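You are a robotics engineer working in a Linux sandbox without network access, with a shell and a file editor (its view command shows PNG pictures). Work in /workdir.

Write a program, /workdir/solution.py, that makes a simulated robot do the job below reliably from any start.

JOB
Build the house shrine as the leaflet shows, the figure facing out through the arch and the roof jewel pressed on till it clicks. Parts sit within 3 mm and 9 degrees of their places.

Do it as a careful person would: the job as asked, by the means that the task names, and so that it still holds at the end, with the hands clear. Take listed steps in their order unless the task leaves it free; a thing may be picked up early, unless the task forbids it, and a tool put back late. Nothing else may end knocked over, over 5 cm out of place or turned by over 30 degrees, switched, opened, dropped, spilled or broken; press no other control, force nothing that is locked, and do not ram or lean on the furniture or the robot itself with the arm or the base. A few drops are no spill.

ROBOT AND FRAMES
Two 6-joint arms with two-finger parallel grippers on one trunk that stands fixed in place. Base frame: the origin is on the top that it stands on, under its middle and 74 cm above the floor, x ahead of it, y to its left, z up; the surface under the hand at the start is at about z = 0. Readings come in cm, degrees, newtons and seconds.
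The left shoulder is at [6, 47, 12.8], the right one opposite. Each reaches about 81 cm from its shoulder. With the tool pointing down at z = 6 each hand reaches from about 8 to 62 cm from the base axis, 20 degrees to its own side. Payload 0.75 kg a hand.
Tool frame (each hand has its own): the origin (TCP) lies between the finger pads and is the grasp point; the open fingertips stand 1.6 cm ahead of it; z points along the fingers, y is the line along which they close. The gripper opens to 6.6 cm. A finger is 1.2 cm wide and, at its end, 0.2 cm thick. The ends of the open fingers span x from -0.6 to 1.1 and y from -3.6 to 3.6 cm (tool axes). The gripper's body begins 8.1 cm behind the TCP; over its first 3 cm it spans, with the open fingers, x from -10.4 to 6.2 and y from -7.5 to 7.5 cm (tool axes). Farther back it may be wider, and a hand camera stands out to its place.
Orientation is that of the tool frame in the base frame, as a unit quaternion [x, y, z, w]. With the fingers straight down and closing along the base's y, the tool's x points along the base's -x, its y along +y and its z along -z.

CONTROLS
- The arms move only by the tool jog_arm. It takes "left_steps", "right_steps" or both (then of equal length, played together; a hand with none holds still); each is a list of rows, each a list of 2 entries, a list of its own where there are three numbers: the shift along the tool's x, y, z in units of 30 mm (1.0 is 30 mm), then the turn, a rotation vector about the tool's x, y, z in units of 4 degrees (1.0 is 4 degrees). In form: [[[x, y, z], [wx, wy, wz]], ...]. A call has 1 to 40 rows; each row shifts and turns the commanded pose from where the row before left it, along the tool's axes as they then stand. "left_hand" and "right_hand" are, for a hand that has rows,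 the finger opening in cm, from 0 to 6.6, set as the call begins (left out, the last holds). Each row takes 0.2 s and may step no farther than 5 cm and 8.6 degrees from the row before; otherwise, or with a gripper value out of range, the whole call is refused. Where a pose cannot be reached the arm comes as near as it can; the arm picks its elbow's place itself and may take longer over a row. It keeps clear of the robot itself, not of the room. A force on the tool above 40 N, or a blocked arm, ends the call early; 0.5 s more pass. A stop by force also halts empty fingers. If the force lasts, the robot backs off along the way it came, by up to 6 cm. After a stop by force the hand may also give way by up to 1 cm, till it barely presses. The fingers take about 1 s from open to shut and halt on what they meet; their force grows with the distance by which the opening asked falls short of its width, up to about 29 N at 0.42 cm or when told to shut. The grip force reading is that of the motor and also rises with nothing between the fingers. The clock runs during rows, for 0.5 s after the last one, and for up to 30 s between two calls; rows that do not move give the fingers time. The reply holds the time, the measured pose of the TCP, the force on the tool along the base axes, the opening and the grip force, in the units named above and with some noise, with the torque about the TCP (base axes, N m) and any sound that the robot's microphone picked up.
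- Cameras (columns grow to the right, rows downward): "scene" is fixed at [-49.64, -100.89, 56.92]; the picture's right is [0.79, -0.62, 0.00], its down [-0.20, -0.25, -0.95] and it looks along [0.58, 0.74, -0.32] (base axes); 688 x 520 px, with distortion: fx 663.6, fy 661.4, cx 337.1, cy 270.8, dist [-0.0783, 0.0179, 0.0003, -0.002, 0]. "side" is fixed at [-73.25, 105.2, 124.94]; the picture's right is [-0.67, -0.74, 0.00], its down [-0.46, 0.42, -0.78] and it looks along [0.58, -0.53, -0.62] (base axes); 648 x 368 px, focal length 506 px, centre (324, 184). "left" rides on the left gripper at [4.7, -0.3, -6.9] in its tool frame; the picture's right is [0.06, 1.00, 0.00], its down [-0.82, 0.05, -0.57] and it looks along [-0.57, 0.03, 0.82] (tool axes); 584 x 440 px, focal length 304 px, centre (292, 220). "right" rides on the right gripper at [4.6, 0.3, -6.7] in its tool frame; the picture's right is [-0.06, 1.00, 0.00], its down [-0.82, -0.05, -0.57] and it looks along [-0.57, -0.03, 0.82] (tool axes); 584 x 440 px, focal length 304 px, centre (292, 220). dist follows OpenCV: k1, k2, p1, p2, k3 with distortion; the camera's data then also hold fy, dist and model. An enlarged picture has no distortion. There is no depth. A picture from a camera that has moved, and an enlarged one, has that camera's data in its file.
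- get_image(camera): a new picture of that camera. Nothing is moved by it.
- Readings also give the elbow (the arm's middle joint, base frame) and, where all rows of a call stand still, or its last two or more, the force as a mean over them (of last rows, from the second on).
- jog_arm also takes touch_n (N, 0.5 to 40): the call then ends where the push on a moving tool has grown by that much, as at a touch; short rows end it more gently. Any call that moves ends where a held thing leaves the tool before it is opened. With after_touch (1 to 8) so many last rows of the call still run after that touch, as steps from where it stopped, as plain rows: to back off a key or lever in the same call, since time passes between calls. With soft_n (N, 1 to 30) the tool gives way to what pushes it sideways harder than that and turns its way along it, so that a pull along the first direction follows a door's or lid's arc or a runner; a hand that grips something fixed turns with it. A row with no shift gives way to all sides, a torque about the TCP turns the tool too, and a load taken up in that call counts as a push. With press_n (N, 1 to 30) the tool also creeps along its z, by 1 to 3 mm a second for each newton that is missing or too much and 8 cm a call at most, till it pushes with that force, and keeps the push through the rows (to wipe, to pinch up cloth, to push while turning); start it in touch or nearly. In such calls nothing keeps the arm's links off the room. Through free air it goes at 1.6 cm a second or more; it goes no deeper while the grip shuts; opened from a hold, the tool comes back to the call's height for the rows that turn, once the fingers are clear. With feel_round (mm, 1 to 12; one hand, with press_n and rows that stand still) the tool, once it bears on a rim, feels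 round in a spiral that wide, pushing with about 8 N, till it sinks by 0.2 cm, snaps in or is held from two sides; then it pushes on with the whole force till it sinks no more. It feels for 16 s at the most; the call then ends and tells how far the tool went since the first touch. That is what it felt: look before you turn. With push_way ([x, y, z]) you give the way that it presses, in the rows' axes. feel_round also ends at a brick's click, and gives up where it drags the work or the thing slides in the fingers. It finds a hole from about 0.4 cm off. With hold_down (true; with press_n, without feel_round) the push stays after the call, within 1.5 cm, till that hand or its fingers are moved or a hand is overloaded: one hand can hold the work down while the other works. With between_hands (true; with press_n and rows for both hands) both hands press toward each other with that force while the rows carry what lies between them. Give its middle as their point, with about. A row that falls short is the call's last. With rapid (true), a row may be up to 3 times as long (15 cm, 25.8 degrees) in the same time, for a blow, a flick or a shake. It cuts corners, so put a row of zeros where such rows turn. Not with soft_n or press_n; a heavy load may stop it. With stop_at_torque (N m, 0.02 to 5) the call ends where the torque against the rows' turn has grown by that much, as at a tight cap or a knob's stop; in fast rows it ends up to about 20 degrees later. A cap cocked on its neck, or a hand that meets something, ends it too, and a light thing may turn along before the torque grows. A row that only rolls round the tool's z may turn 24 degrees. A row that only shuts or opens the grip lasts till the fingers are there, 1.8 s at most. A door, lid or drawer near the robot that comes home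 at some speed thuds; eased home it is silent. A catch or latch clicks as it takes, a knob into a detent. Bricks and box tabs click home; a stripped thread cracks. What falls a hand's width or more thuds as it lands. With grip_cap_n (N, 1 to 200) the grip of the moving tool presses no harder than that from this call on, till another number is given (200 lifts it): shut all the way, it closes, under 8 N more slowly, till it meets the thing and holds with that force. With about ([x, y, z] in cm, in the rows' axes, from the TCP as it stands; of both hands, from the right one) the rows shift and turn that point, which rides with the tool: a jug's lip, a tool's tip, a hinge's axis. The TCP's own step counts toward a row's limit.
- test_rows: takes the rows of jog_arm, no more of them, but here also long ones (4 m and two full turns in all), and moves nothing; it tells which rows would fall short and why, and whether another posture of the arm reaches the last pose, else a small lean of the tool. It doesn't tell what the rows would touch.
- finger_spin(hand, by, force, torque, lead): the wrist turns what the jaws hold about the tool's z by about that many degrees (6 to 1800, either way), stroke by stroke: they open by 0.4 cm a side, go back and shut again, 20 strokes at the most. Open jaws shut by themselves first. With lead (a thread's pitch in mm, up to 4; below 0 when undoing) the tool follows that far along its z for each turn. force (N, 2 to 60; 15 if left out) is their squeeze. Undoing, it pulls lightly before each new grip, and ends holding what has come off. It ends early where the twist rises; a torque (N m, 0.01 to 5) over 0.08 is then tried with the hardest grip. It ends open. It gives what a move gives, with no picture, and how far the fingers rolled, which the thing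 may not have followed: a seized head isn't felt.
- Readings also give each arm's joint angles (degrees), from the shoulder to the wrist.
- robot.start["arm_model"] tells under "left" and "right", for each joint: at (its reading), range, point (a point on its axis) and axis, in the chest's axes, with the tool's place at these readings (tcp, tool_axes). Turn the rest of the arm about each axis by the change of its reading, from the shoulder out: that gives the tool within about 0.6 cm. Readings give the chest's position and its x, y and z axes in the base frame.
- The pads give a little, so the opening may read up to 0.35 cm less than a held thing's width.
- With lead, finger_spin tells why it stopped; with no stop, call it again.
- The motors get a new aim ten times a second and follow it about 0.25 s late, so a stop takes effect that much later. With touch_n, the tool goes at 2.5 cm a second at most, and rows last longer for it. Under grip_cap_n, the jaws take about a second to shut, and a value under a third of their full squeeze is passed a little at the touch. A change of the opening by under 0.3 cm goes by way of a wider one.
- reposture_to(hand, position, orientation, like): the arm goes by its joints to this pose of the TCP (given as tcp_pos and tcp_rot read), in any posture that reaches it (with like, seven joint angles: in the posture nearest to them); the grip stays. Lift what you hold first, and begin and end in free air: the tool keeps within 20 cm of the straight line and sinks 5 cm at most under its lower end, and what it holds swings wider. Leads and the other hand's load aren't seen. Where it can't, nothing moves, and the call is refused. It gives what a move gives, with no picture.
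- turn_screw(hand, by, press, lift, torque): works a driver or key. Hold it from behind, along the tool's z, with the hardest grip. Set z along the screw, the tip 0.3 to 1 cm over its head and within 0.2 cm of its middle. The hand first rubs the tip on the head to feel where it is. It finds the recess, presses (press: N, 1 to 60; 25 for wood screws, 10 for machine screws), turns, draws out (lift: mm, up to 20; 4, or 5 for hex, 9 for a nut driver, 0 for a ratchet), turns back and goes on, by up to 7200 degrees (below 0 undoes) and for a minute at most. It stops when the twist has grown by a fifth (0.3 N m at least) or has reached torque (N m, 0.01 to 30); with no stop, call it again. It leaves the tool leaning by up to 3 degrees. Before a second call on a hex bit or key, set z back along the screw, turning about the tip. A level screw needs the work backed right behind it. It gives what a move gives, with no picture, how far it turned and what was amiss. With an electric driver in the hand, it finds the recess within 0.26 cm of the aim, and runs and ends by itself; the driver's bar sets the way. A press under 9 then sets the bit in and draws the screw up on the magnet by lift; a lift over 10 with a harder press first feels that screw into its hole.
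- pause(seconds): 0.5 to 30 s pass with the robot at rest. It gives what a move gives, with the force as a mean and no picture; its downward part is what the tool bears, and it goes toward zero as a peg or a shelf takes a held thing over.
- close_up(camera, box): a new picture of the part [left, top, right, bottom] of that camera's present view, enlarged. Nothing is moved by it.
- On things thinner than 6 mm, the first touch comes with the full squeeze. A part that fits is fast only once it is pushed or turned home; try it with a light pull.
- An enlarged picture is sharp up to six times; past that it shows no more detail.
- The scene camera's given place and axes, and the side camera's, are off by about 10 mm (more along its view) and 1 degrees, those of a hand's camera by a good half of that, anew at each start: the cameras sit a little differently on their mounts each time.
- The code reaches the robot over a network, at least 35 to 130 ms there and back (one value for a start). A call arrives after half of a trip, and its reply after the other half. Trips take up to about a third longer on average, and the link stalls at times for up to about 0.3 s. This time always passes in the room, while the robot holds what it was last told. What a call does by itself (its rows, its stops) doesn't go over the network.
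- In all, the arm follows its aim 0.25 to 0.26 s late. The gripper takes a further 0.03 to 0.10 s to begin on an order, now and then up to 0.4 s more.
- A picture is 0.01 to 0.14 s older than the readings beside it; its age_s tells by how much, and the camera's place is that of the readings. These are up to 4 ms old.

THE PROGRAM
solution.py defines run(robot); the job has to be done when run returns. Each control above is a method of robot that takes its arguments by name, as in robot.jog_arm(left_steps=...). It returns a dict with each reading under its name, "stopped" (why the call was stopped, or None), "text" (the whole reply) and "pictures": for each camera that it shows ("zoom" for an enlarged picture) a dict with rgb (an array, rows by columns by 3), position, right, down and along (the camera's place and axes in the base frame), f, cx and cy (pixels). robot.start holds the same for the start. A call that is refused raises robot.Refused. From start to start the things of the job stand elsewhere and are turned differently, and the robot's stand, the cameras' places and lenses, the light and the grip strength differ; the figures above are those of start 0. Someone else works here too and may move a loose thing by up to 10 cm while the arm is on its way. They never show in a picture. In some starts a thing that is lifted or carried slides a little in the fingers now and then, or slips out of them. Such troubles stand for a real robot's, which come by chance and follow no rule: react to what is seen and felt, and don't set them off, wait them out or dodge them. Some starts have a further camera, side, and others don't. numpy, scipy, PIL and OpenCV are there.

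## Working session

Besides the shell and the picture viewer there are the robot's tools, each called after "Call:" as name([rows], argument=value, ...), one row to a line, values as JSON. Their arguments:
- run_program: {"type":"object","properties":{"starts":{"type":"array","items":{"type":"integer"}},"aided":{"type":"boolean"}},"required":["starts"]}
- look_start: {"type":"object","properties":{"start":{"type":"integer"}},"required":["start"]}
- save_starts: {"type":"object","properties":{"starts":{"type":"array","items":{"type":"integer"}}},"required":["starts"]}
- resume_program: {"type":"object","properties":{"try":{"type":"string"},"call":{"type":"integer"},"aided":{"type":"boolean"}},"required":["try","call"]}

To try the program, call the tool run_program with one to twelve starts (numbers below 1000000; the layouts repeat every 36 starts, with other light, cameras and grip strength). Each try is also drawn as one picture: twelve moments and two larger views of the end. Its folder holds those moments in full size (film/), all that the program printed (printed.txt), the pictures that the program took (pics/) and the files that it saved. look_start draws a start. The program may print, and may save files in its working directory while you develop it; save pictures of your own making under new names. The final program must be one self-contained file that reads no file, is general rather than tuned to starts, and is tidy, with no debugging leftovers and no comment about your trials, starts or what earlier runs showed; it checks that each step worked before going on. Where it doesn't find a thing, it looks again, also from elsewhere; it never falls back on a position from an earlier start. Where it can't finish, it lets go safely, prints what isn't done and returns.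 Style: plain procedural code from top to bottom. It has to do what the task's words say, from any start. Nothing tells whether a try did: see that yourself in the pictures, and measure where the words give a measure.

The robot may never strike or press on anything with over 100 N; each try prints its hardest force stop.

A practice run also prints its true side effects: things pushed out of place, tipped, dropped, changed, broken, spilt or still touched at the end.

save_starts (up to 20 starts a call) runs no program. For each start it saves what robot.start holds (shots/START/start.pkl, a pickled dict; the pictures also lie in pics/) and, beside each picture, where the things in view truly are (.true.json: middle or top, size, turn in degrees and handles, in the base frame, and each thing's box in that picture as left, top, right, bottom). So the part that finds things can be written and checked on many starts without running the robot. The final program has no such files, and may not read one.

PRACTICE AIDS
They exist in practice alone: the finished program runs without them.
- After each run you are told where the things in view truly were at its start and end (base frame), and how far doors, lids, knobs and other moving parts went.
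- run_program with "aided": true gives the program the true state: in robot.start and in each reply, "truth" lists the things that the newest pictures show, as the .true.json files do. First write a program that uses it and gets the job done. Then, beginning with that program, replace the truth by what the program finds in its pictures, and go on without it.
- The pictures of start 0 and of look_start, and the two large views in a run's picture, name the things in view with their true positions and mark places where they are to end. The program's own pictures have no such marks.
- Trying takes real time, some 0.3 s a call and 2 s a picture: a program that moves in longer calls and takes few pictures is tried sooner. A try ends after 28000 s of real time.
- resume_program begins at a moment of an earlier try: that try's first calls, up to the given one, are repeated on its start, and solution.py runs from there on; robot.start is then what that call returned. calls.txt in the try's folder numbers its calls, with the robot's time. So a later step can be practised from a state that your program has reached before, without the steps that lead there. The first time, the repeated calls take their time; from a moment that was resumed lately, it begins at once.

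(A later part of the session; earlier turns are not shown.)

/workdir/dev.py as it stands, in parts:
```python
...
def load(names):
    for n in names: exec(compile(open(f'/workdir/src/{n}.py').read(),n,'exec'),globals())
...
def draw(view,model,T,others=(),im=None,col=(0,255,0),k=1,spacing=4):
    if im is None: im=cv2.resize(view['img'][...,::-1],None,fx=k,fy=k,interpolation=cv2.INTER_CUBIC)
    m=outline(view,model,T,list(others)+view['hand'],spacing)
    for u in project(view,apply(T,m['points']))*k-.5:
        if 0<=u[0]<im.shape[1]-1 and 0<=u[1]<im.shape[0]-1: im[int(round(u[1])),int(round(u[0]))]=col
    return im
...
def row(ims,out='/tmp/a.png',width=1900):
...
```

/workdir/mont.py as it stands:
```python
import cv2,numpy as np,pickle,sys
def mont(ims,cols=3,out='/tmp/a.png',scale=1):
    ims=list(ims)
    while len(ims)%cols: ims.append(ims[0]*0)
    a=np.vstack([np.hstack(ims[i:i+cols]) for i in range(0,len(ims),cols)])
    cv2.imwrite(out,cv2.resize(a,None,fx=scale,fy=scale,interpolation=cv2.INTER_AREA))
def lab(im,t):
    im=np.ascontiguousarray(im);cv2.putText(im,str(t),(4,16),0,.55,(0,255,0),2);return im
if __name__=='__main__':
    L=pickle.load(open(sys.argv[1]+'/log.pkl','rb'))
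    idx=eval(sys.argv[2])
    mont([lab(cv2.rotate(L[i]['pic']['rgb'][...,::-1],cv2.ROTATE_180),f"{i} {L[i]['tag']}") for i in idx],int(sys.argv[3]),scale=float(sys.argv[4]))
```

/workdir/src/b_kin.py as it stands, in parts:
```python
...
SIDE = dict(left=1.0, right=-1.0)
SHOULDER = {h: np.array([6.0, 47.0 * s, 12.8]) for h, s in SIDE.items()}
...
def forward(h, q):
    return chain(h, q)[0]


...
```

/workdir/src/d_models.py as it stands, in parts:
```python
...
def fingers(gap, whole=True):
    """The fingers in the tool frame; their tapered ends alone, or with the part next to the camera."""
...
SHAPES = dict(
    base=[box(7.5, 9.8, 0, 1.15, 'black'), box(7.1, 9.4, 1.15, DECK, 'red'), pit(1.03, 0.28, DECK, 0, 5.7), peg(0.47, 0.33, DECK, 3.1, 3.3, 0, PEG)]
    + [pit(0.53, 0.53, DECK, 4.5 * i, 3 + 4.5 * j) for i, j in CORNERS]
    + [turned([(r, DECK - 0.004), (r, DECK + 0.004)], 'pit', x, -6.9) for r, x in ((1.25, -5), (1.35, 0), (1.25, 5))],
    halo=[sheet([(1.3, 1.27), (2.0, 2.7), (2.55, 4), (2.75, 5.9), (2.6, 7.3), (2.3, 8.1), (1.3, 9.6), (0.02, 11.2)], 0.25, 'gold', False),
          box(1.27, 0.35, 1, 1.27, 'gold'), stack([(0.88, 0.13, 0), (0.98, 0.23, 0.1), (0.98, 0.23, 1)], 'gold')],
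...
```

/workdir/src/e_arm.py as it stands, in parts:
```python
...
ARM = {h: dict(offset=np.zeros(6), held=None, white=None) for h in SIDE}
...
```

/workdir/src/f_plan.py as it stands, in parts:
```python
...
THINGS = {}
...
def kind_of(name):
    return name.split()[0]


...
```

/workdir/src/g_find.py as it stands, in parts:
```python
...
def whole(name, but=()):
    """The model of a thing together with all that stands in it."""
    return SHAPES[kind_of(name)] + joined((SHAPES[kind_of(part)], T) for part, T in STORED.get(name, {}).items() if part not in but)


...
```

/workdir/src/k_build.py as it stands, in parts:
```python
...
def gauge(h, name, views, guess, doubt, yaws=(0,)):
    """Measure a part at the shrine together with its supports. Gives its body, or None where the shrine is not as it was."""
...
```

```bash
cd /workdir; cat runs/019_start2/trace.txt | cut -c1-200 | sed -n '24,200p'; echo; cat runs/019_start5/trace.txt | cut -c1-200 | sed -n '24,100p'; echo;  cat runs/019_start7/trace.txt | cut -c1-200 | head -30
```

```text
 276.7 #95   examined jewel [18.45 20.86 -0.01] 0.0 2 share 0.95 suits 0.88
 276.7 #95 CHECKPOINT survey cpu 90
 276.7 #95 site [35.77  2.61] -85 -> [22.  1.] -73 ['figure']
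 307.8 #99   sight 1 figure right True share 0.68 suits 0.38 [ 0.05  0.21  0.04 -0.05  0.06  0.48]
 314.0 #102   settle 3 [ 0.06  0.05  0.12 -0.9   0.15  0.02] bias [-0.04  0.45  1.49  0.39 -1.74 -0.19] q [ 79.  24.  88.   0.  67. -17.]
 316.6 #103   lower 1.60 -> 0.00: 0.17 [-0.03 -0.07 -1.24  0.25 -0.15] [0.2, 1.1, 2.0]
 318.0 #104   lower 0.00 -> -0.17: 0.03 [-0.01 -0.03 -1.24  0.25  0.08] [-0.5, -0.6, 2.1]
 320.0 #105   grasped figure right gap 2.36 26.4 tilt 1
 328.9 #108   settle 1 [ 0.02  0.04 -0.   -0.06  0.15  0.1 ] bias [-0.18  0.4   0.5   0.2  -0.35 -0.25] q [ 72.  -4. 129.  -0.  55. -93.]
 332.0 #109   lower 0.80 -> -0.20: -0.03 [-0.07  0.11 -0.18  0.11  0.04] [-0.2, -1.3, 8.4]
 336.8 #113   sight 2 figure right True share 0.69 suits 0.55 [ 0.1  -0.01 -0.    0.01  0.04  0.88]
 347.4 #117   sight 3 base left True share 0.96 suits 0.86 [-0.09 -0.04 -0.02  0.25  0.02  0.05]
 351.5 #119   settle 2 [ 0.01  0.03  0.09 -0.35 -0.04 -0.1 ] bias [-0.15  0.39  0.9   0.26  0.1   0.16] q [ 52.  36.  69.   7.  65. -36.]
 354.1 #120   lower 1.60 -> 0.00: 0.01 [ 0.07 -0.1  -0.23 -0.15 -0.13] [0.8, -0.7, 1.1]
 356.1 #121   grasped base left gap 0.98 25.7 tilt 12
 376.7 #129   examined base [22.7   1.15  0.02] -73.1 2 share 0.93 suits 0.64
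 376.7 #129 CHECKPOINT site cpu 114
 376.7 #129 ===== halo
 392.3 #133   sight 4 halo right True share 0.65 suits 0.76 [ 0.02  0.02  0.01 -0.04 -0.04  0.3 ]
 398.5 #136   settle 3 [ 0.03  0.05 -0.04 -0.07  0.22  0.12] bias [ 0.16  0.42  0.67 -0.22 -0.54  0.43] q [ 24. -22. 133.  -6.  58.  28.]
 401.1 #137   lower 1.60 -> 0.00: 0.05 [ 0.05  0.08 -0.13  0.19  0.1 ] [0.1, -0.2, 2.5]
 403.1 #138   grasped halo right gap 0.37 26.4 tilt 12
 421.5 #145   gauge 5 halo ++- share 0.63 suits 0.45 moved [-0.13  0.04 -0.22  0.52  0.32 -2.36] off [ 0.11 -0.1   2.66  0.14 -0.38 -2.23] sd [0.22 0.61 0.51]
 427.0 #147   settle 2 [-0.01  0.04  0.17  0.19 -0.35 -0.05] bias [-0.36  0.39  0.06  0.   -0.01  0.1 ] q [ 63.  35.  59.   9.  79. -48.]
 427.0 #149   gauge 6 halo FAILED [np.True_, np.False_]
 440.6 #154   gauge 7 halo +-+ share 0.62 suits 0.41 moved [-0.13  0.56 -0.06  1.32 -1.13  3.57] off [-0.53  0.03  1.17  1.07  0.84  3.62] sd [0.28 0.58 0.57]
 446.4 #156   settle 2 [ 0.04  0.    0.14  0.27 -0.03  0.03] bias [-0.33  0.39  0.06  0.2  -0.07  0.07] q [ 63.  35.  58.   8.  81. -44.]
 446.4 #158   gauge 8 halo ++ share 0.65 suits 0.45 moved [-0.16  0.03 -0.31  0.93  1.54  1.5 ] off [-0.08 -0.18  0.95 -1.31  1.08  1.48] sd [0.32 0.54 0.47]
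 450.3 #159   settle 1 [ 0.04 -0.   -0.13  0.33  0.05  0.08] bias [-0.33  0.39  0.06  0.2  -0.07  0.07] q [ 64.  35.  57.   6.  82. -41.]
 450.3 #161   gauge 9 halo ++ share 0.59 suits 0.46 moved [-0.1   0.18 -0.1   1.79  0.83  0.03] off [-0.22 -0.08  1.43 -0.32  1.62 -0.05] sd [0.33 0.61 0.54]
 456.1 #162   lower 1.40 -> -0.10: 0.69 [-0.16 -0.32 -0.83  0.04  0.09] [1.2, 2.8, 13.6]
 457.9 #163   lower -0.10 -> -0.40: 0.69 [-0.16 -0.44 -1.42  0.2   0.23] [1.3, 3.6, 15.9]
 467.5 #168   settle 4 [-0.01  0.04  0.15  0.63 -0.49 -0.08] bias [-0.29  0.36 -1.08  0.11  0.86 -0.16] q [ 64.  37.  53.   4.  85. -40.]
 476.1 #172   gauge 10 halo ++- share 0.60 suits 0.48 moved [ 0.07 -0.21 -0.07 -1.01 -0.37 -0.31] off [ 0.26  0.    1.18 -0.6  -1.53 -0.23] sd [0.28 0.53 0.46]
 493.7 #180   settle 8 [-0.06 -0.04 -0.03  0.96 -0.43 -0.34] bias [-0.31  0.3  -2.24  0.12  1.79 -0.06] q [ 64.  37.  53.   5.  85. -41.]
 493.7 #182   gauge 11 halo FAILED [np.True_, np.False_]
 509.5 #188   gauge 12 halo +++ share 0.52 suits 0.35 moved [ 0.64 -0.85 -0.09 -3.24 -3.57 -5.55] off [ 0.98  0.43  1.34  1.73 -4.9  -5.25] sd [0.32 0.41 0.28]
 513.8 #189   settle 1 [ 0.03  0.03  0.07  0.94 -0.55 -0.09] bias [-0.31  0.3  -2.24  0.12  1.79 -0.06] q [ 62.  37.  54.  11.  84. -48.]
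 513.8 #191   gauge 13 halo ++ share 0.70 suits 0.48 moved [-0.19 -0.06  0.1  -1.01  1.17  0.34] off [ 0.02 -0.24  1.43 -2.22 -1.36  0.44] sd [0.28 0.34 0.37]
 519.3 #192   lower 1.40 -> -0.10: 0.88 [-0.14 -0.41 -0.17 -0.4  -0.14] [0.9, 4.1, 10.8]
 521.1 #193   lower -0.10 -> -0.40: 0.86 [-0.17 -0.51 -0.53 -0.29 -0.22] [1.9, 3.6, 13.4]
 526.8 #196   settle 2 [ 0.03  0.03 -0.19  0.8  -0.36 -0.34] bias [-0.21  0.29 -1.5   0.33  1.61 -0.07] q [ 62.  35.  57.  10.  81. -49.]
 538.0 #201   gauge 14 halo +++ share 0.67 suits 0.43 moved [ 0.01 -0.23 -0.01 -1.53 -0.04  0.18] off [ 0.24 -0.1   1.57 -0.99 -2.14  0.51] sd [0.18 0.29 0.24]
 544.1 #203   settle 2 [-0.03  0.02  0.07  1.01 -0.69 -0.17] bias [-0.28  0.27 -2.14  0.12  2.21  0.18] q [ 62.  35.  59.  11.  79. -49.]
 544.1 #205   gauge 15 halo ++ share 0.68 suits 0.45 moved [-0.19  0.15 -0.28  2.35  1.11  0.24] off [-0.17 -0.11  1.05 -1.33  1.81  0.43] sd [0.21 0.49 0.47]
 551.8 #208   settle 3 [ 0.    0.   -0.09  0.67 -0.11 -0.11] bias [-0.21  0.27 -0.78  0.18  0.93 -0.  ] q [ 63.  36.  56.   8.  82. -47.]
 551.8 #210   gauge 16 halo ++ share 0.42 suits 0.34 moved [ 0.6  -0.2   0.05  0.   -3.05 -0.35] off [ 0.37  0.52  1.54  2.62 -1.49 -0.25] sd [0.57 0.91 0.69]
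 565.5 #215   gauge 17 halo +-+ share 0.72 suits 0.46 moved [ 0.28 -0.51 -0.25 -3.98 -1.83  2.59] off [ 0.57  0.12  1.24  0.31 -4.95  2.69] sd [0.24 0.35 0.34]
 571.2 #216   lower 1.40 -> -0.10: 0.75 [-0.04 -0.64 -0.69 -0.23  0.38] [1.2, 5.5, 13.5]
 573.0 #217   lower -0.10 -> -0.40: 0.72 [-0.01 -0.74 -0.95 -0.18  0.29] [1.2, 4.4, 13.5]
 578.6 #220   settle 2 [-0.05 -0.01 -0.22  0.56 -0.26  0.26] bias [-0.17  0.27 -0.62  0.23  0.7   0.29] q [ 61.  33.  61.  12.  76. -47.]
 587.2 #224   gauge 18 halo +++ share 0.61 suits 0.46 moved [ 0.29 -0.82 -0.02 -5.49 -1.24 -3.5 ] off [ 0.87  0.08  1.61 -0.83 -6.06 -3.78] sd [0.21 0.31 0.23]
 596.9 #228   settle 4 [-0.03  0.   -0.04  0.97 -0.45 -0.14] bias [-0.05  0.22 -1.32 -0.06  1.54  0.56] q [ 60.  31.  67.  18.  72. -54.]
 596.9 #230   gauge 19 halo ++ share 0.65 suits 0.49 moved [-0.16 -0.72 -0.24 -3.6   0.76  2.37] off [ 0.65 -0.34  1.19 -2.47 -4.04  2.51] sd [0.46 0.48 0.42]
 608.6 #235   settle 5 [-0.03  0.   -0.07  1.23 -0.94  0.02] bias [-0.09  0.14 -2.11 -0.01  2.33  0.88] q [ 59.  29.  71.  19.  66. -54.]
 608.6 #237   gauge 20 halo ++ share 0.68 suits 0.54 moved [ 0.26 -0.02  0.02 -0.14 -1.42 -0.35] off [ 0.1   0.27  1.49  0.06 -1.45 -0.39] sd [0.23 0.43 0.37]
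 614.1 #238   lower 1.40 -> -0.10: 0.92 [-0.05 -0.15  0.54 -0.6  -0.1 ] [-0.6, -0.9, 0.5]
 615.9 #239   lower -0.10 -> -0.40: 0.82 [-0.13 -0.19  0.43 -0.52 -0.18] [0.8, 0.5, 1.7]
 617.5 #240   lower -0.40 -> -0.70: 0.79 [-0.22 -0.41 -0.08 -0.5   0.08] [0.9, 0.2, 7.2]
 623.1 #243   settle 2 [ 0.02 -0.    0.06  1.1  -0.61  0.06] bias [-0.05  0.12 -2.18 -0.02  2.19  0.73] q [ 59.  29.  71.  21.  67. -55.]
 631.8 #247   gauge 21 halo +++ share 0.57 suits 0.38 moved [-0.01  0.03  0.07 -0.07  0.22 -1.3 ] off [-0.03 -0.02  1.41 -1.15 -0.87 -1.36] sd [0.21 0.3  0.25]
 637.7 #248   lower 1.40 -> -0.10: 0.91 [-0.11 -0.23  0.3  -0.36  0.2 ] [0.8, 0.5, 1.6]
 639.5 #249   lower -0.10 -> -0.40: 0.80 [-0.17 -0.32  0.14 -0.41  0.26] [1.2, 1.2, 4.6]
 641.1 #250   lower -0.40 -> -0.70: 0.79 [-0.22 -0.42 -0.11 -0.41  0.44] [1.1, 0.5, 6.8]
 654.7 #257   settle 6 [-0.03 -0.   -0.08  0.65 -0.45  0.2 ] bias [-0.03  0.08 -1.05  0.06  1.39  0.65] q [ 59.  28.  72.  21.  66. -57.]
 661.7 #261   gauge 22 halo +++ share 0.55 suits 0.37 moved [-0.07 -0.03 -0.01 -0.38 -0.1   0.05] off [ 0.01 -0.05  1.47 -0.64 -0.88 -0.15] sd [0.22 0.32 0.26]
 667.6 #262   lower 1.40 -> -0.10: 0.78 [-0.07 -0.21 -0.08 -0.28 -0.11] [1.7, 0.7, 1.9]
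 669.4 #263   lower -0.10 -> -0.40: 0.75 [-0.13 -0.27 -0.13 -0.14 -0.01] [0.6, 0.2, 4.7]
 679.0 #268   settle 4 [ 0.03 -0.04 -0.06  0.04 -0.38  0.16] bias [-0.02  0.07 -0.62  0.1   0.71  0.06] q [ 58.  28.  73.  22.  65. -57.]
 686.7 #272   gauge 23 halo +++ share 0.59 suits 0.39 moved [-0.33 -0.18 -0.09 -0.28  1.22  3.92] off [ 0.03 -0.38  1.36 -1.63  0.14  3.76] sd [0.27 0.34 0.26]
 691.4 #273   settle 1 [ 0.02 -0.01  0.1   0.45 -0.43  0.05] bias [-0.02  0.07 -0.62  0.1   0.71  0.06] q [ 59.  27.  75.  20.  62. -53.]
 691.4 #275   gauge 24 halo ++ share 0.58 suits 0.39 moved [-0.06  0.26  0.11  1.19 -0.17  1.77] off [-0.28 -0.    1.41 -0.03  0.77  1.73] sd [0.34 0.51 0.51]
 707.1 #282   settle 7 [ 0.01 -0.02 -0.08  0.02 -0.08  0.06] bias [-0.08  0.08 -0.05  0.24  0.13 -0.27] q [ 60.  26.  75.  18.  62. -50.]
 707.1 #284   gauge 25 halo ++ share 0.57 suits 0.41 moved [-0.03  0.03  0.23  0.55  0.09  0.67] off [-0.06 -0.02  1.72 -0.01  0.56  0.61] sd [0.36 0.52 0.62]
 712.8 #285   lower 1.40 -> -0.10: 1.15 [-0.22 -0.45 -1.36  0.47  0.21] [1.7, 1.8, 9.6]
 714.6 #286   lower -0.10 -> -0.40: 1.12 [-0.27 -0.57 -1.71  0.57  0.31] [1.7, 1.8, 11.3]
 726.0 #292   settle 5 [ 0.01 -0.01 -0.11 -0.17  0.2  -0.14] bias [-0.13  0.1   0.8   0.27 -0.68 -0.54] q [ 60.  26.  75.  18.  62. -50.]
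 733.6 #296   gauge 26 halo +++ share 0.54 suits 0.47 moved [ 0.24 -0.87 -0.35 -5.35 -0.82 -3.99] off [ 0.9  -0.03  1.16 -0.53 -5.25 -3.84] sd [0.24 0.32 0.22]
 745.5 #301   settle 5 [-0.    0.01  0.05  0.09 -0.13 -0.02] bias [-0.2   0.08 -0.07  0.21  0.39 -0.29] q [ 58.  25.  79.  25.  58. -59.]
 745.5 #303   gauge 27 halo ++ share 0.73 suits 0.55 moved [ 0.26 -0.18  0.08 -0.14 -2.   -1.81] off [ 0.26  0.19  1.44  1.72 -0.76 -1.8 ] sd [0.2  0.36 0.25]
 751.4 #305   settle 2 [ 0.01  0.03  0.03 -0.54  0.72 -0.04] bias [-0.02  0.12  1.63  0.17 -1.26 -0.98] q [ 57.  26.  78.  27.  59. -62.]
 751.4 #307   gauge 28 halo ++ share 0.62 suits 0.51 moved [ 0.05 -0.01  0.02  0.71 -0.06  0.34] off [0.05 0.03 1.39 1.11 0.97 0.37] sd [0.2  0.36 0.24]
 756.9 #308   lower 1.40 -> -0.10: 0.98 [-0.06 -0.5  -1.89  0.62  0.51] [0.8, 1.3, 10.0]
 758.6 #309   lower -0.10 -> -0.40: 0.93 [-0.03 -0.59 -2.07  0.65  0.26] [0.3, 1.4, 11.7]
 772.1 #316   settle 6 [-0.04  0.02 -0.2   0.04  0.12 -0.12] bias [-0.16  0.12  0.62  0.11 -0.35 -0.15] q [ 57.  27.  76.  26.  62. -60.]
 781.0 #320   gauge 29 halo +++ share 0.58 suits 0.44 moved [ 0.03 -0.62 -0.06 -3.67 -0.5   1.75] off [ 0.62 -0.12  1.53 -0.49 -3.73  1.87] sd [0.27 0.31 0.22]
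 793.2 #325   settle 5 [ 0.02 -0.02  0.03  0.17 -0.24  0.24] bias [-0.17  0.09  0.11 -0.03  0.04  0.38] q [ 57.  25.  80.  30.  57. -62.]
 793.2 #327   gauge 30 halo ++ share 0.63 suits 0.35 moved [-0.05 -0.33 -0.04 -2.97 -0.12  2.7 ] off [ 0.27 -0.15  1.32 -1.01 -2.98  2.45] sd [0.56 0.44 0.5 ]
 798.5 #329   settle 2 [ 0.    0.05 -0.    0.48 -0.59 -0.18] bias [-0.45  0.06 -0.45 -0.1   0.94  0.38] q [ 56.  24.  84.  33.  53. -64.]
 798.5 #331   gauge 31 halo ++ share 0.56 suits 0.37 moved [ 0.04 -0.18 -0.16 -1.4  -0.36  0.23] off [ 0.23 -0.03  1.24 -0.77 -1.73  0.41] sd [0.66 0.51 0.51]
 803.9 #332   lower 1.40 -> -0.10: 0.88 [-0.07 -0.44 -0.6  -0.55  0.19] [1.7, 3.2, 8.1]
 805.8 #333   lower -0.10 -> -0.40: 0.86 [-0.05 -0.51 -0.78 -0.55  0.1 ] [1.1, 2.5, 9.2]
 813.4 #337   settle 3 [ 0.    0.04  0.03 -0.2   0.39  0.14] bias [ 0.12  0.11  1.26  0.25 -1.21 -0.52] q [ 56.  22.  87.  35.  50. -66.]
 820.0 #341   gauge 32 halo +++ share 0.71 suits 0.42 moved [ 0.37 -0.63  0.03 -4.38 -1.99 -2.22] off [ 0.74  0.15  1.4   1.07 -4.7  -2.35] sd [0.2  0.26 0.21]
 834.2 #347   settle 6 [ 0.04 -0.01 -0.09 -0.38  0.53 -0.02] bias [ 0.11  0.17  1.45  0.53 -1.4  -1.03] q [ 54.  22.  89.  44.  50. -75.]
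 834.2 #349   gauge 33 halo ++ share 0.74 suits 0.52 moved [-0.11 -0.26 -0.32 -0.48  0.8   0.22] off [ 0.2  -0.21  1.17 -0.29 -0.02  0.24] sd [0.57 0.54 0.47]
 845.6 #354   settle 5 [ 0.01  0.03  0.01 -0.31  0.2   0.22] bias [-0.11  0.19  0.97  0.61 -0.76 -0.93] q [ 54.  22.  89.  44.  49. -75.]
 845.6 #356   gauge 34 halo ++ share 0.76 suits 0.51 moved [-0.05 -0.01 -0.03 -0.02  0.11  0.42] off [ 0.02 -0.07  1.36  0.17  0.25  0.2 ] sd [0.55 0.52 0.43]
 851.2 #357   lower 1.40 -> -0.10: 0.76 [-0.16 -0.18 -1.16  0.61  0.07] [1.4, -0.6, 3.0]
 853.0 #358   lower -0.10 -> -0.40: 0.73 [-0.18 -0.29 -1.49  0.53  0.14] [0.7, 0.6, 5.8]
 854.6 #359 Traceback (most recent call last):
  File "solution.py", line 1950, in whole_job
    seat_part(name)
    ~~~~~~~~~^^^^^^
  File "solution.py", line 1776, in seat_part
    raise Trouble('the %s does not go into its seat' % name)
<run_path>.Trouble: the halo does not go into its seat


 277.3 #95   examined jewel [25.49 -9.31 -0.01] 0.0 2 share 0.94 suits 0.89
 277.3 #95 CHECKPOINT survey cpu 91
 277.3 #95 site [40.12 -0.93] 90 -> [24. -5.] 102 ['jewel']
 306.4 #99   sight 1 jewel right False share 0.00 suits 0.00 [ 0.  0.  0. -0.  0. -0.]
 315.4 #103 jewel peak 0.74 [ 23. -14.] 315.4 2
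 325.2 #107   examined jewel [ 23.06 -13.97  -0.02] -0.0 2 share 0.97 suits 0.80
 332.7 #110   sight 2 jewel right True share 1.00 suits 0.92 [ 0.06 -0.1  -0.05 -0.   -0.02  0.  ]
 336.7 #112   settle 2 [ 0.01 -0.01 -0.    0.14  0.19 -0.33] bias [-0.01  0.41  0.9   0.19 -0.59 -0.44] q [ 62.  13. 112.  -0.  56.  62.]
 339.3 #113   lower 1.60 -> 0.00: 0.02 [-0.02  0.03  0.12  0.14 -0.41] [0.4, 0.6, 1.5]
 341.4 #114   grasped jewel right gap 2.14 33.1 tilt 0
 348.6 #117   settle 1 [-0.21 -0.13 -0.22 -1.05  0.72  0.28] bias [-0.18  0.4   0.5  -0.2  -0.35  0.25] q [ 58. -22. 152.  -0.  48.  58.]
 351.6 #118   lower 0.80 -> -0.20: 0.02 [-0.18 -0.05 -1.08  0.66  0.32] [-0.2, 0.1, 1.4]
 353.2 #119   lower -0.20 -> -0.42: -0.10 [-0.17 -0.06 -1.09  0.65  0.31] [-1.0, -0.3, 15.0]
 359.4 #123   sight 3 jewel right True share 1.00 suits 0.92 [ 0.01 -0.01 -0.02  0.   -0.01  0.  ]
 365.5 #126   sight 4 base right True share 0.95 suits 0.89 [ 0.02  0.01 -0.19 -0.11  0.31  0.04]
 369.7 #128   settle 2 [ 0.02  0.06 -0.02 -0.43  0.06  0.15] bias [-0.18  0.42  1.68  0.21 -0.98  0.07] q [ 53.  38.  67.   8.  66. -40.]
 372.3 #129   lower 1.60 -> 0.00: 0.04 [-0.05  0.03 -0.52  0.13  0.08] [0.5, -0.4, 7.8]
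 374.3 #130   grasped base right gap 0.98 33.2 tilt 13
 394.6 #138   examined base [24.64 -5.01  0.01] 101.1 2 share 0.98 suits 0.68
 394.6 #138 CHECKPOINT site cpu 119
 394.6 #138 ===== halo
 408.4 #141   sight 5 halo right True share 0.67 suits 0.72 [ 0.15 -0.2   0.01 -0.05  0.05 -0.09]
 412.7 #143   settle 2 [ 0.01  0.01  0.04  0.09 -0.63 -0.21] bias [-0.23  0.38  0.2   0.05  0.43 -0.47] q [  7.  -1. 111.   0.  70.   4.]
 415.3 #144   lower 1.60 -> 0.00: -0.02 [ 0.09 -0.01  0.06 -0.75 -0.2 ] [0.9, 0.4, 1.7]
 417.3 #145   grasped halo right gap 0.36 33.0 tilt 1
 438.9 #152   gauge 6 halo +++ share 0.71 suits 0.50 moved [-0.14 -0.02 -0.2   0.47  0.54 -2.43] off [-0.34 -0.38  2.76 -0.69  0.63 -2.57] sd [0.25 0.32 0.25]
 448.9 #156   settle 4 [ 0.01  0.02  0.06  0.35 -0.07 -0.02] bias [-0.42  0.38 -0.15  0.05  0.21  0.17] q [ 73.  16.  88.  -1.  77. -31.]
 448.9 #158   gauge 7 halo ++ share 0.81 suits 0.53 moved [ 0.02 -0.01 -0.02  0.56 -1.14  1.06] off [-0.03  0.    1.32 -1.09 -0.    1.08] sd [0.3  0.27 0.28]
 454.4 #159   lower 1.40 -> -0.10: 0.84 [-0.06 -0.6  -1.21  0.12  0.14] [-1.2, 4.1, 17.3]
 456.2 #160   lower -0.10 -> -0.40: 0.81 [-0.06 -0.81 -1.62  0.14  0.22] [0.3, 4.8, 19.9]
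 461.8 #163   settle 2 [ 0.01 -0.   -0.11  0.22 -0.07  0.13] bias [-0.01  0.38 -0.1   0.31  0.13  0.17] q [ 72.  17.  86.   0.  78. -30.]
 470.8 #167   gauge 8 halo +++ share 0.72 suits 0.50 moved [ 0.07 -0.81  0.09 -5.26 -0.81  0.88] off [-0.8   0.09  1.6   0.32  5.52  0.74] sd [0.2  0.29 0.2 ]
 485.3 #173   settle 6 [ 0.01 -0.01 -0.    0.6  -0.28 -0.  ] bias [ 0.02  0.33 -0.63  0.2   0.7   0.  ] q [ 71.  15.  91.   3.  72. -32.]
 485.3 #175   gauge 9 halo ++ share 0.70 suits 0.50 moved [ 0.14 -0.22 -0.01 -0.82 -0.54 -0.43] off [-0.23 -0.09  1.4   0.02  1.45 -0.43] sd [0.45 1.69 0.71]
 490.9 #177   settle 2 [ 0.03  0.04  0.06  0.9  -0.04  0.1 ] bias [ 0.03  0.32 -1.03  0.34  1.1   0.31] q [ 71.  15.  91.   3.  72. -32.]
 490.9 #179   gauge 10 halo ++ share 0.64 suits 0.55 moved [-0.06  0.1  -0.02  0.41  0.1   0.6 ] off [0.08 0.08 1.32 0.23 0.45 0.5 ] sd [0.45 1.59 0.71]
 496.2 #180   lower 1.40 -> -0.10: 0.72 [ 0.01 -0.2  -0.11 -0.01  0.11] [-0.8, 0.4, 1.8]
 498.0 #181   lower -0.10 -> -0.40: 0.44 [ 0.01 -0.18 -0.11 -0.02  0.18] [-1.3, 0.2, 2.3]
 499.6 #182   lower -0.40 -> -0.70: 0.19 [ 0.01 -0.18 -0.2   0.05  0.08] [0.0, 1.1, 2.2]
 501.2 #183   lower -0.70 -> -0.99: 0.17 [-0.1  -0.3  -0.61  0.07  0.24] [0.1, -0.2, 15.0]
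 501.2 #185   gauge 11 halo ++ share 0.70 suits 0.55 moved [-0.14  0.11  0.02  0.33  0.99  0.77] off [ 0.41 -0.04  0.18  0.73 -1.1   0.52] sd [0.22 0.53 0.41]
 512.7 #190   settle 4 [ 0.03  0.04  0.14 -0.27 -0.03 -0.04] bias [ 0.06  0.34  0.97  0.28 -0.74 -0.37] q [ 71.  14.  93.   2.  70. -30.]
 521.0 #194   gauge 12 halo +++ share 0.69 suits 0.50 moved [ 0.18 -0.03 -0.25  0.29 -0.96 -1.47] off [-0.1  -0.14  1.01 -1.02 -0.37 -1.43] sd [0.18 0.27 0.19]
 529.1 #197   settle 3 [ 0.   -0.02  0.06 -0.74  0.15 -0.03] bias [ 0.08  0.37  1.34  0.26 -1.14 -0.33] q [ 71.  13.  92.   3.  71. -32.]
 529.1 #199   gauge 13 halo ++ share 0.74 suits 0.54 moved [ 0.08  0.04 -0.12  0.62 -0.18 -1.06] off [ 0.04 -0.09  1.22 -0.59 -1.27 -1.03] sd [0.74 0.38 0.29]
 534.8 #200   lower 1.40 -> -0.10: 0.40 [-0.12 -0.1  -1.2   0.38 -0.07] [0.5, 0.7, 1.6]
 536.6 #201   lower -0.10 -> -0.40: 0.05 [-0.13 -0.08 -1.2   0.37  0.07] [0.6, 0.8, 2.4]
 536.6 #203   gauge 14 halo ++ share 0.79 suits 0.55 moved [-0.3  -0.11  0.04 -0.6   1.41  2.2 ] off [ 0.    0.18  0.1   0.92 -0.8   2.11] sd [0.78 0.36 0.28]
 543.1 #208   gauge 15 halo ++ share 0.71 suits 0.53 moved [-0.15 -0.03 -0.11  0.45  0.25  2.12] off [-0.    0.15 -0.11  0.16 -0.49  2.12] sd [0.57 0.31 0.22]
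 549.9 #209 CHECKPOINT halo cpu 145
 549.9 #209 ===== lotus
 556.7 #212   sight 16 lotus right True share 0.85 suits 0.76 [ 0.02 -0.08  0.01 -0.01  0.03 -0.21]
 560.9 #214   settle 2 [-0.02 -0.01 -0.08 -2.25  1.    0.  ] bias [-0.17  0.5   2.23 -0.27 -3.11  0.39] q [ 57.  -8. 140. -10.  36.  39.]
 563.5 #215   lower 1.60 -> 0.00: -0.01 [-0.02  0.01 -2.31  0.89 -0.1 ] [0.9, 0.7, 2.4]
 565.4 #216   grasped lotus right gap 4.26 33.0 tilt 14
 588.5 #223   gauge 17 lotus +++ share 0.54 suits 0.51 moved [  0.05   0.18  -0.01   2.17  -1.35 -11.31] off [  0.12  -1.16   3.4   -1.99  -2.02 -11.62] sd [0.19 0.19 0.14]
 588.5 #223 Traceback (most recent call last):
  File "solution.py", line 1950, in whole_job
    seat_part(name)
    ~~~~~~~~~^^^^^^
  File "solution.py", line 1764, in seat_part
    bias = settle(h, raised(goal_of(h), depth + GAP), ARM[h]['held'][1][:3, 3], tolerance, bias)
  File "solution.py", line 1866, in <lambda>
    globals()[name] = lambda *a, **k: f(inner, *a, **k)
                                      ~^^^^^^^^^^^^^^^^
  File "solution.py", line 1905, in _
    bias = inner(h, goal, point, tolerance, bias)
  File "solution.py", line 1455, in settle
    play(h, [inverse(h, raised(goal, up)) + preload * out + bias for up, out in stroke])
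    ~~~~^^^^^^^^^^^^^^^^^^^^^^^^^^^^^^^^^^^^^^^^^^^^^^^^^^^^^^^^^^^^^^^^^^^^^^^^^^^^^^^^
  File "solution.py", line 1442, in play
    stopped = send(h, commands, rest)
  File "solution.py", line 623, in send
    take_in(LINK['robot'].jog_arm(**{h + '_steps': rows[first:first + 40]}, **options))
            ~~~~~~~~~~~~~~~~~~~~~^^^^^^^^^^^^^^^^^^^^^^^^^^^^^^^^^^^^^^^^^^^^^^^^^^^^^
  File "solution.py", line 1820, in f
    r = getattr(s.r, k)(**a)

 110.4 #43 leaflet peak 0.56 [56.  -5.5] 110.4 20
 122.4 #47   examined leaflet [55.65 -5.73  0.04] -0.4 2 share 0.73 suits 0.00
 122.4 #47 rack peak 0.36 [ 38.  -31.5] 122.4 22
 134.0 #51   examined rack [ 37.81 -31.26   0.07] 2.6 2 share 0.74 suits 0.61
 134.0 #51 holder peak 0.64 [21.  27.5] 134.0 24
 148.5 #55   examined holder [21.   27.7  -0.03] -90.1 2 share 0.91 suits 0.46
 148.5 #55 roof peak 0.34 [52.  40.5] 148.5 26
 161.5 #59   examined roof [51.99 40.3   0.01] 0.3 2 share 0.18 suits 0.09
 161.5 #59 ceiling peak 1.05 [41.  15.5] 161.5 28
 171.3 #63   examined ceiling [40.87 15.81 -0.05] -4.8 2 share 0.96 suits 0.75
 190.2 #69 roof peak 0.22 [50.  39.5] 190.2 33
 207.5 #73   examined roof [51.6  39.97  0.02] 33.1 2 share 0.24 suits 0.12
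 214.5 #75 roof peak 0.20 [39.5 51.5] 214.5 36
 231.9 #79   examined roof [39.7  51.   -0.01] 20.5 2 share 0.09 suits 0.01
 250.6 #85 roof peak 0.21 [52.  38.5] 250.6 41
 270.9 #89   examined roof [51.53 39.95 -0.03] 23.6 2 share 0.58 suits 0.25
 286.6 #93 roof peak 0.21 [50.5 42. ] 286.6 45
 309.2 #97   examined roof [51.47 40.76 -0.02] 23.6 2 share 0.58 suits 0.27
 334.8 #103 roof peak 0.21 [ 44.  -55.5] 334.8 50
 355.9 #107   examined roof [ 44.55 -55.57   0.01] 1.1 2 share 0.07 suits 0.01
 355.9 #107 Traceback (most recent call last):
  File "solution.py", line 1941, in whole_job
    seek(LARGE, views)
    ~~~~^^^^^^^^^^^^^^
  File "solution.py", line 1126, in seek
    raise Trouble('not found: ' + ', '.join(missing))
<run_path>.Trouble: not found: roof
```

View /workdir/runs/019_start16/film.png

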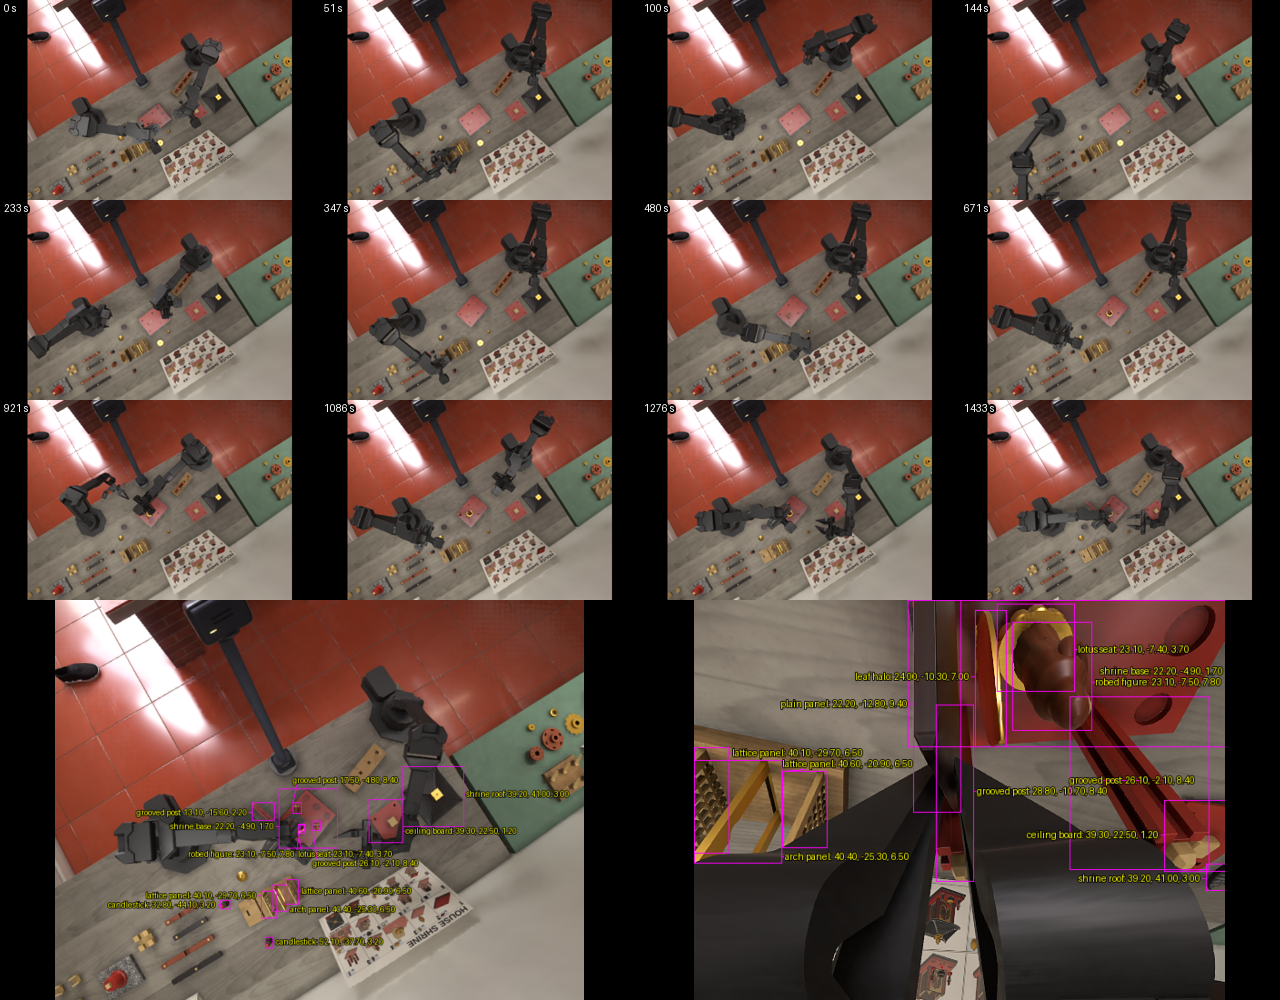

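```bash
cd /workdir; cat dev.py; ls runs/019_start16 runs/019_start16/pics | head -40; du -sh runs/019_start16; df -h . | tail -1
```

```text
import pickle,glob,os,json
def load(names):
    for n in names: exec(compile(open(f'/workdir/src/{n}.py').read(),n,'exec'),globals())
load([os.path.basename(f)[:-3] for f in sorted(glob.glob('/workdir/src/*.py'))])
from mont import mont,lab
np.set_printoptions(precision=2,suppress=True,linewidth=170)
def white(im):
    a=im[:200].reshape(-1,3).astype(np.float32);k=(a.max(1)-a.min(1)<.25*a.mean(1))&(a.mean(1)>60)&(a.mean(1)<200)
    return np.median(a[k],0) if k.sum()>500 else np.float32([125,122,116])
def mkview(p,hand=(),w=None):
    R=np.c_[p['right'],p['down'],p['along']];U,_,V=np.linalg.svd(R)
    return dict(T=pose(p['position'],U@V),f=p['f'],c=np.array([p['cx'],p['cy']]),img=p['rgb'],layers={},hand=list(hand),white=white(p['rgb']) if w is None else w)
def draw(view,model,T,others=(),im=None,col=(0,255,0),k=1,spacing=4):
    if im is None: im=cv2.resize(view['img'][...,::-1],None,fx=k,fy=k,interpolation=cv2.INTER_CUBIC)
    m=outline(view,model,T,list(others)+view['hand'],spacing)
    for u in project(view,apply(T,m['points']))*k-.5:
        if 0<=u[0]<im.shape[1]-1 and 0<=u[1]<im.shape[0]-1: im[int(round(u[1])),int(round(u[0]))]=col
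    return im
def fit_dims(build,P,free,views,poses,reaches=(8,5,3,2.5,2),prior=None,others=None,sig=.5):
    "joint fit of dimensions and one pose per view"
    P=dict(P);P0=dict(P);poses=list(poses);G=list(poses);prior=spread(2,8) if prior is None else prior
    nf=len(free)
    for reach in reaches:
        M=build(P);dM=[build({**P,k:P[k]+1e-3}) for k in free]
        n=nf+6*len(views);H=np.zeros((n,n));g=np.zeros(n);info=[]
        for i,k in enumerate(free): H[i,i]+=1/sig**2; g[i]+=(P0[k]-P[k])/sig**2
        for v,view in enumerate(views):
            T=poses[v];m=outline(view,M,T,view['hand']+(others(v,T) if others else []),4);tg,w=match(view,m,T,reach)
            pts=apply(T,m['points']);miss=np.sum((tg-project(view,pts))*m['across'],1)
            Jp=pixel_rates(view,pts,m['across'],T[:3,3])
            J=np.zeros((len(miss),n));J[:,nf+6*v:nf+6*v+6]=Jp
            for i,Mi in enumerate(dM):
                p=np.array([Mi[s[0]]['points'][s[1]]*(1-t)+Mi[s[0]]['points'][s[2]]*t for s,t in zip(m['source'],m['t'])])
                J[:,i]=np.sum(((p-m['points'])/1e-3)@T[:3,:3].T*Jp[:,:3],1)
            ww=w/(1+(miss/(.4*reach))**2)**2/4
            H+=J.T@(J*ww[:,None]);g+=J.T@(ww*miss)
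            s=slice(nf+6*v,nf+6*v+6);H[s,s]+=prior;g[s]+=prior@between(T,G[v])
            info.append(round(float(np.mean(w*(abs(miss)<1.5))),2))
        x=np.linalg.solve(H,g)
        for i,k in enumerate(free): P[k]+=x[i]
        poses=[nudge(T,x[nf+6*v:nf+6*v+6]) for v,T in enumerate(poses)]
    sd=np.sqrt(np.diag(np.linalg.inv(H)))
    print({k:f'{P[k]:.3f}({sd[i]:.3f})' for i,k in enumerate(free)},info)
    return P,poses
def pnp(view,obj,pix):
    K=np.array([[view['f'],0,view['c'][0]],[0,view['f'],view['c'][1]],[0,0,1]])
    ok,r,t=cv2.solvePnP(np.array(obj,float),np.array(pix,float),K,None,flags=cv2.SOLVEPNP_SQPNP)
    return view['T']@pose(t.ravel(),from_vec(r.ravel()))
def search2d(view,model,T,radius=40,others=()):
    m=outline(view,model,T,list(others)+view['hand']);at=project(view,apply(T,m['points']))
    off,raw=edge_strength(view,m,at,radius*1.45);raw=raw/(raw+.05)
    g=np.arange(-radius,radius+1,2.);S=np.stack(np.meshgrid(g,g),-1).reshape(-1,2)
    k=np.clip(np.round((S@m['across'].T-off[0])/(off[1]-off[0])).astype(int),0,len(off)-1)
    s=S[raw[np.arange(len(at)),k].mean(1).argmax()]
    c=apply(T,m['points']).mean(0);r=from_vec(np.cross(unit(c-view['T'][:3,3]),unit(rays(view,project(view,c)+s))))
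    e=view['T'][:3,3];return pose(e-r@e,r)@T
def fit_dims2(build,P,free,groups,poses,prior,reaches=(8,5,3,2.5,2),sig=.5,guess=None,others=None):
    "groups: list of lists of views sharing one pose; build(P,view)"
    P=dict(P);P0=dict(P);poses=list(poses);G=list(guess or poses);nf=len(free)
    for reach in reaches:
        n=nf+6*len(groups);H=np.zeros((n,n));g=np.zeros(n);info=[]
        for i,k in enumerate(free): H[i,i]+=1/sig**2; g[i]+=(P0[k]-P[k])/sig**2
        for v,grp in enumerate(groups):
            T=poses[v];s=slice(nf+6*v,nf+6*v+6);H[s,s]+=prior;g[s]+=prior@between(T,G[v]);sh=[]
            for view in grp:
                M=build(P,view);dM=[build({**P,k:P[k]+1e-3},view) for k in free]
                m=outline(view,M,T,view['hand']+(others(view,T) if others else []),4)
                if len(m['t'])<3: continue
                tg,w=match(view,m,T,reach)
                pts=apply(T,m['points']);miss=np.sum((tg-project(view,pts))*m['across'],1)
                Jp=pixel_rates(view,pts,m['across'],T[:3,3])
                J=np.zeros((len(miss),n));J[:,s]=Jp
                for i,Mi in enumerate(dM):
                    p=np.array([Mi[s_[0]]['points'][s_[1]]*(1-t)+Mi[s_[0]]['points'][s_[2]]*t for s_,t in zip(m['source'],m['t'])])
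                    J[:,i]=np.sum(((p-m['points'])/1e-3)@T[:3,:3].T*Jp[:,:3],1)
                ww=w/(1+(miss/(.4*reach))**2)**2/4
                H+=J.T@(J*ww[:,None]);g+=J.T@(ww*miss);sh.append(np.mean(w*(abs(miss)<1.5)))
            info.append(round(float(np.mean(sh)),2))
        x=np.linalg.solve(H,g)
        for i,k in enumerate(free): P[k]+=x[i]
        poses=[nudge(T,x[nf+6*v:nf+6*v+6]) for v,T in enumerate(poses)]
    sd=np.sqrt(np.diag(np.linalg.inv(H)))
    print(' '.join(f'{k}={P[k]:.3f}({sd[i]:.3f})' for i,k in enumerate(free)),info)
    return P,poses
def readT(r,h): return pose(r[h+'_tcp_pos'],Rotation.from_quat(r[h+'_tcp_rot']).as_matrix())
DEG=np.array([1,1,1,57.296,57.296,57.296])
MOUNT0={h:pose((4.7,-0.28*s,-6.85),Rotation.from_euler('ZYZ',[176.55*s,35.1,-90],degrees=True).as_matrix()) for h,s in SIDE.items()}
def fit_mount(ls,h):
    "ls: log entries; returns camera pose in tool frame"
    T=None
    vs=[]
    for l in ls:
        v=mkview(l['pic']);v['T']=np.eye(4);v['img']=v['img'][:265];vs.append((v,l['r'][h+'_finger_gap']))
    F=[solid(apply(inv(MOUNT0[h]),p['points']),'black',False) for p in fingers(vs[0][1],False)]
    T,s,_=locate([v for v,g in vs],F,np.eye(4),spread((.4,.4,.8),.5))
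    return MOUNT0[h]@inv(T),s
def restore(path):
    "load a log of e6 kind: sets ARM/SHOULDER/THINGS, returns log with usable views"
    L=pickle.load(open(path if path.endswith('.pkl') else path+'/log.pkl','rb'))
    for h in SIDE: ARM[h].update(L['ARM'][h]); SHOULDER[h][:]=L['SHOULDER'][h]
    THINGS.clear(); THINGS.update(L['THINGS'])
    for k in ('views','close'):
        for v in L.get(k) or []:
            v['layers']={}; v['hand']=[(fingers(v['gap']),forward(v['arm'],v['read']+ARM[v['arm']]['offset']))]
    return L
_LOGS={}
def closeup(s,i,run='015'):
    "view i of a start, and the pose of its part"
    if (s,run) not in _LOGS: _LOGS[s,run]=restore(f'runs/{run}_start{s}')
    L=_LOGS[s,run];v=L['close'][i]
    for h in SIDE: ARM[h].update(L['ARM'][h]); SHOULDER[h][:]=L['SHOULDER'][h]
    if 'P' not in v:
        if v['held']:
            tool=forward(other(v['arm']),v['partner']);v['P']=tool@v['held'][1];v['hand']=v['hand']+[(fingers(v['pgap']),tool)]
        elif v['own']: v['P']=v['hand'][0][1]@v['own'][1]
        else: v['P']=L['THINGS'].get(v['name'],v['T0'])
    return v,v['P']
def rect(v,T,w,z0,z1,k=80,axis=None,off=0,step=.5):
    e=apply(inv(T),v['T'][:3,3]);n=unit(e*(1,1,0)) if axis is None else np.array(axis,float)*np.sign(np.dot(axis,e));u=np.cross((0,0,1),n)
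    X,Z=np.meshgrid(np.arange(-w,w,1/k)+.5/k,np.arange(z1,z0,-1/k)-.5/k)
    im=sample(v['img'][...,::-1].copy(),project(v,apply(T,X[...,None]*u+Z[...,None]*np.array([0,0,1])+n*off)))
    im=np.uint8(255*(im/255.)**.75);g=im.copy()
    for x in np.arange(-np.floor(w),w,step): cv2.line(g,(int((x+w)*k),0),(int((x+w)*k),im.shape[0]),(0,255,0) if abs(x-round(x))<.01 else (255,200,0))
    for z in np.arange(np.ceil(z0),z1,step):
        cv2.line(g,(0,int((z1-z)*k)),(im.shape[1],int((z1-z)*k)),(0,255,0) if abs(z-round(z))<.01 else (255,200,0))
    im=cv2.addWeighted(im,.65,g,.35,0)
    for z in np.arange(np.ceil(z0),z1): cv2.putText(im,'%d'%z,(2,int((z1-z)*k)-2),0,.45,(255,255,255))
    cv2.putText(im,'el%d'%np.degrees(np.arcsin(unit(e-(0,0,(z0+z1)/2))[2])),(im.shape[1]-60,14),0,.5,(0,0,255),2)
    return im
def row(ims,out='/tmp/a.png',width=1900):
    rows,cur=[],[]
    for im in ims:
        if cur and sum(i.shape[1]+4 for i in cur)+im.shape[1]>width: rows.append(cur);cur=[]
        cur.append(im)
    rows.append(cur);R=[]
    for r in rows:
        H=max(i.shape[0] for i in r);a=np.hstack([cv2.copyMakeBorder(i,0,H-i.shape[0]+4,0,4,0) for i in r]);R.append(cv2.copyMakeBorder(a,0,0,0,max(0,width+4-a.shape[1]),0)[:,:width+4])
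    cv2.imwrite(out,np.vstack(R))
def shrink(v,P,scale=30):
    k=min(1,scale*norm(P[:3,3]-v['T'][:3,3])/v['f'])
    return dict(v,img=cv2.resize(v['img'],None,fx=k,fy=k,interpolation=cv2.INTER_AREA),f=v['f']*k,c=v['c']*k,layers={})
runs/019_start16:
calls.txt
film
film.png
pics
printed.txt
rec
solution.py
state_figure.pkl
state_halo.pkl
state_lotus.pkl
state_post1.pkl
state_post2.pkl
state_post3.pkl
state_post4.pkl
state_site.pkl
state_survey.pkl
trace.txt

runs/019_start16/pics:
000_left.json
000_left.png
000_right.json
000_right.png
000_scene.json
000_scene.png
000_side.json
000_side.png
003_left.json
003_left.png
006_left.json
006_left.png
008_left.json
008_left.png
011_left.json
011_left.png
013_left.json
013_left.png
016_left.json
016_left.png
80M	runs/019_start16
/dev/vda        252G  3.3G   78G   4% /
```

```bash
cd /workdir; cat >> dev.py <<'E'
def rec(run,n):
    "load a recorded gauge/sight: restores the state, returns the record with usable views"
    R=pickle.load(open(glob.glob(f'/workdir/runs/{run}/rec/{n:03d}_*')[0],'rb'));S=pickle.loads(R['state'])
    for h in SIDE: ARM[h].update(S['ARM'][h]); SHOULDER[h][:]=S['SHOULDER'][h]
    for k in ('THINGS','STORED','ROOM'): globals()[k].clear(); globals()[k].update(S[k])
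    for v in R['views']:
        v['img']=cv2.imdecode(v['img'],1);v['layers']={};v['hand']=[(fingers(v['gap']),forward(v['arm'],v['read']+ARM[v['arm']]['offset']))]
    return R
def regauge(run,n,k=1):
    R=rec(run,n);part=gauge(R['h'],R['name'],R['views'],R['guess'],R['doubt'],R['yaws']);ims=[]
    for v in R['views']:
        sh=(whole('base',[R['name']]),THINGS['base']);T=part['T'] if part else R['guess'];M=SHAPES[kind_of(R['name'])];F=(fingers(ARM[R['h']]['gap']),ARM[R['h']]['tool'])
        im=draw(v,*sh,[(M,T),F],col=(255,255,0),k=k);ims.append(draw(v,M,T,[sh,F],im=im,k=k))
    return R,part,ims
E
cat > t.py <<'E'
from dev import *
ims=[]
for n in (5,7,9):
    R,p,i=regauge('019_start2',n);ims+=i
row(ims,width=1800)
E
python t.py; head -c 1500 runs/019_start2/calls.txt
```

```text
1 2.9 s jog_arm
2 5.7 s jog_arm
3 5.8 s get_image
4 10.9 s jog_arm
5 11.0 s get_image
6 15.0 s jog_arm
7 15.1 s get_image
8 20.4 s jog_arm
9 20.4 s get_image
10 23.7 s jog_arm
11 23.8 s get_image
12 27.8 s jog_arm
13 27.9 s get_image
14 30.7 s jog_arm
15 30.8 s get_image
16 34.9 s jog_arm
17 38.5 s jog_arm
18 38.6 s get_image
19 44.2 s jog_arm
20 44.3 s get_image
21 48.6 s jog_arm
22 48.7 s get_image
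23 52.0 s jog_arm
24 52.1 s get_image
25 55.9 s jog_arm
26 56.0 s get_image
27 59.6 s jog_arm
28 59.7 s get_image
29 63.6 s jog_arm
30 63.8 s get_image
31 71.8 s jog_arm
32 78.8 s jog_arm
33 78.9 s get_image
34 83.0 s jog_arm
35 83.1 s get_image
36 86.7 s jog_arm
37 86.8 s get_image
38 90.9 s jog_arm
39 91.0 s get_image
40 96.6 s jog_arm
41 96.7 s get_image
42 103.0 s jog_arm
43 103.1 s get_image
44 112.2 s jog_arm
45 112.3 s close_up
46 115.9 s jog_arm
47 116.0 s close_up
48 120.5 s jog_arm
49 120.6 s close_up
50 126.5 s jog_arm
51 126.6 s close_up
52 132.6 s jog_arm
53 132.7 s close_up
54 137.4 s jog_arm
55 137.5 s close_up
56 146.3 s jog_arm
57 146.4 s close_up
58 151.4 s jog_arm
59 151.4 s close_up
60 155.6 s jog_arm
61 155.7 s close_up
62 160.6 s jog_arm
63 160.7 s close_up
64 167.8 s jog_arm
65 167.9 s get_image
66 180.1 s jog_arm
67 180.2 s close_up
68 185.6 s jog_arm
69 185.7 s close_up
70 189.8 s jog_arm
71 189.9 s close_up
72 213.4 s jog_arm
73 213.5 s close_up
74 218.3 s jog_arm
75 218.4 s close_up
76 223.2 s jog_arm
77 223.3 s close_up
78 228.8 s jog_arm
79 228.8 s cl
```

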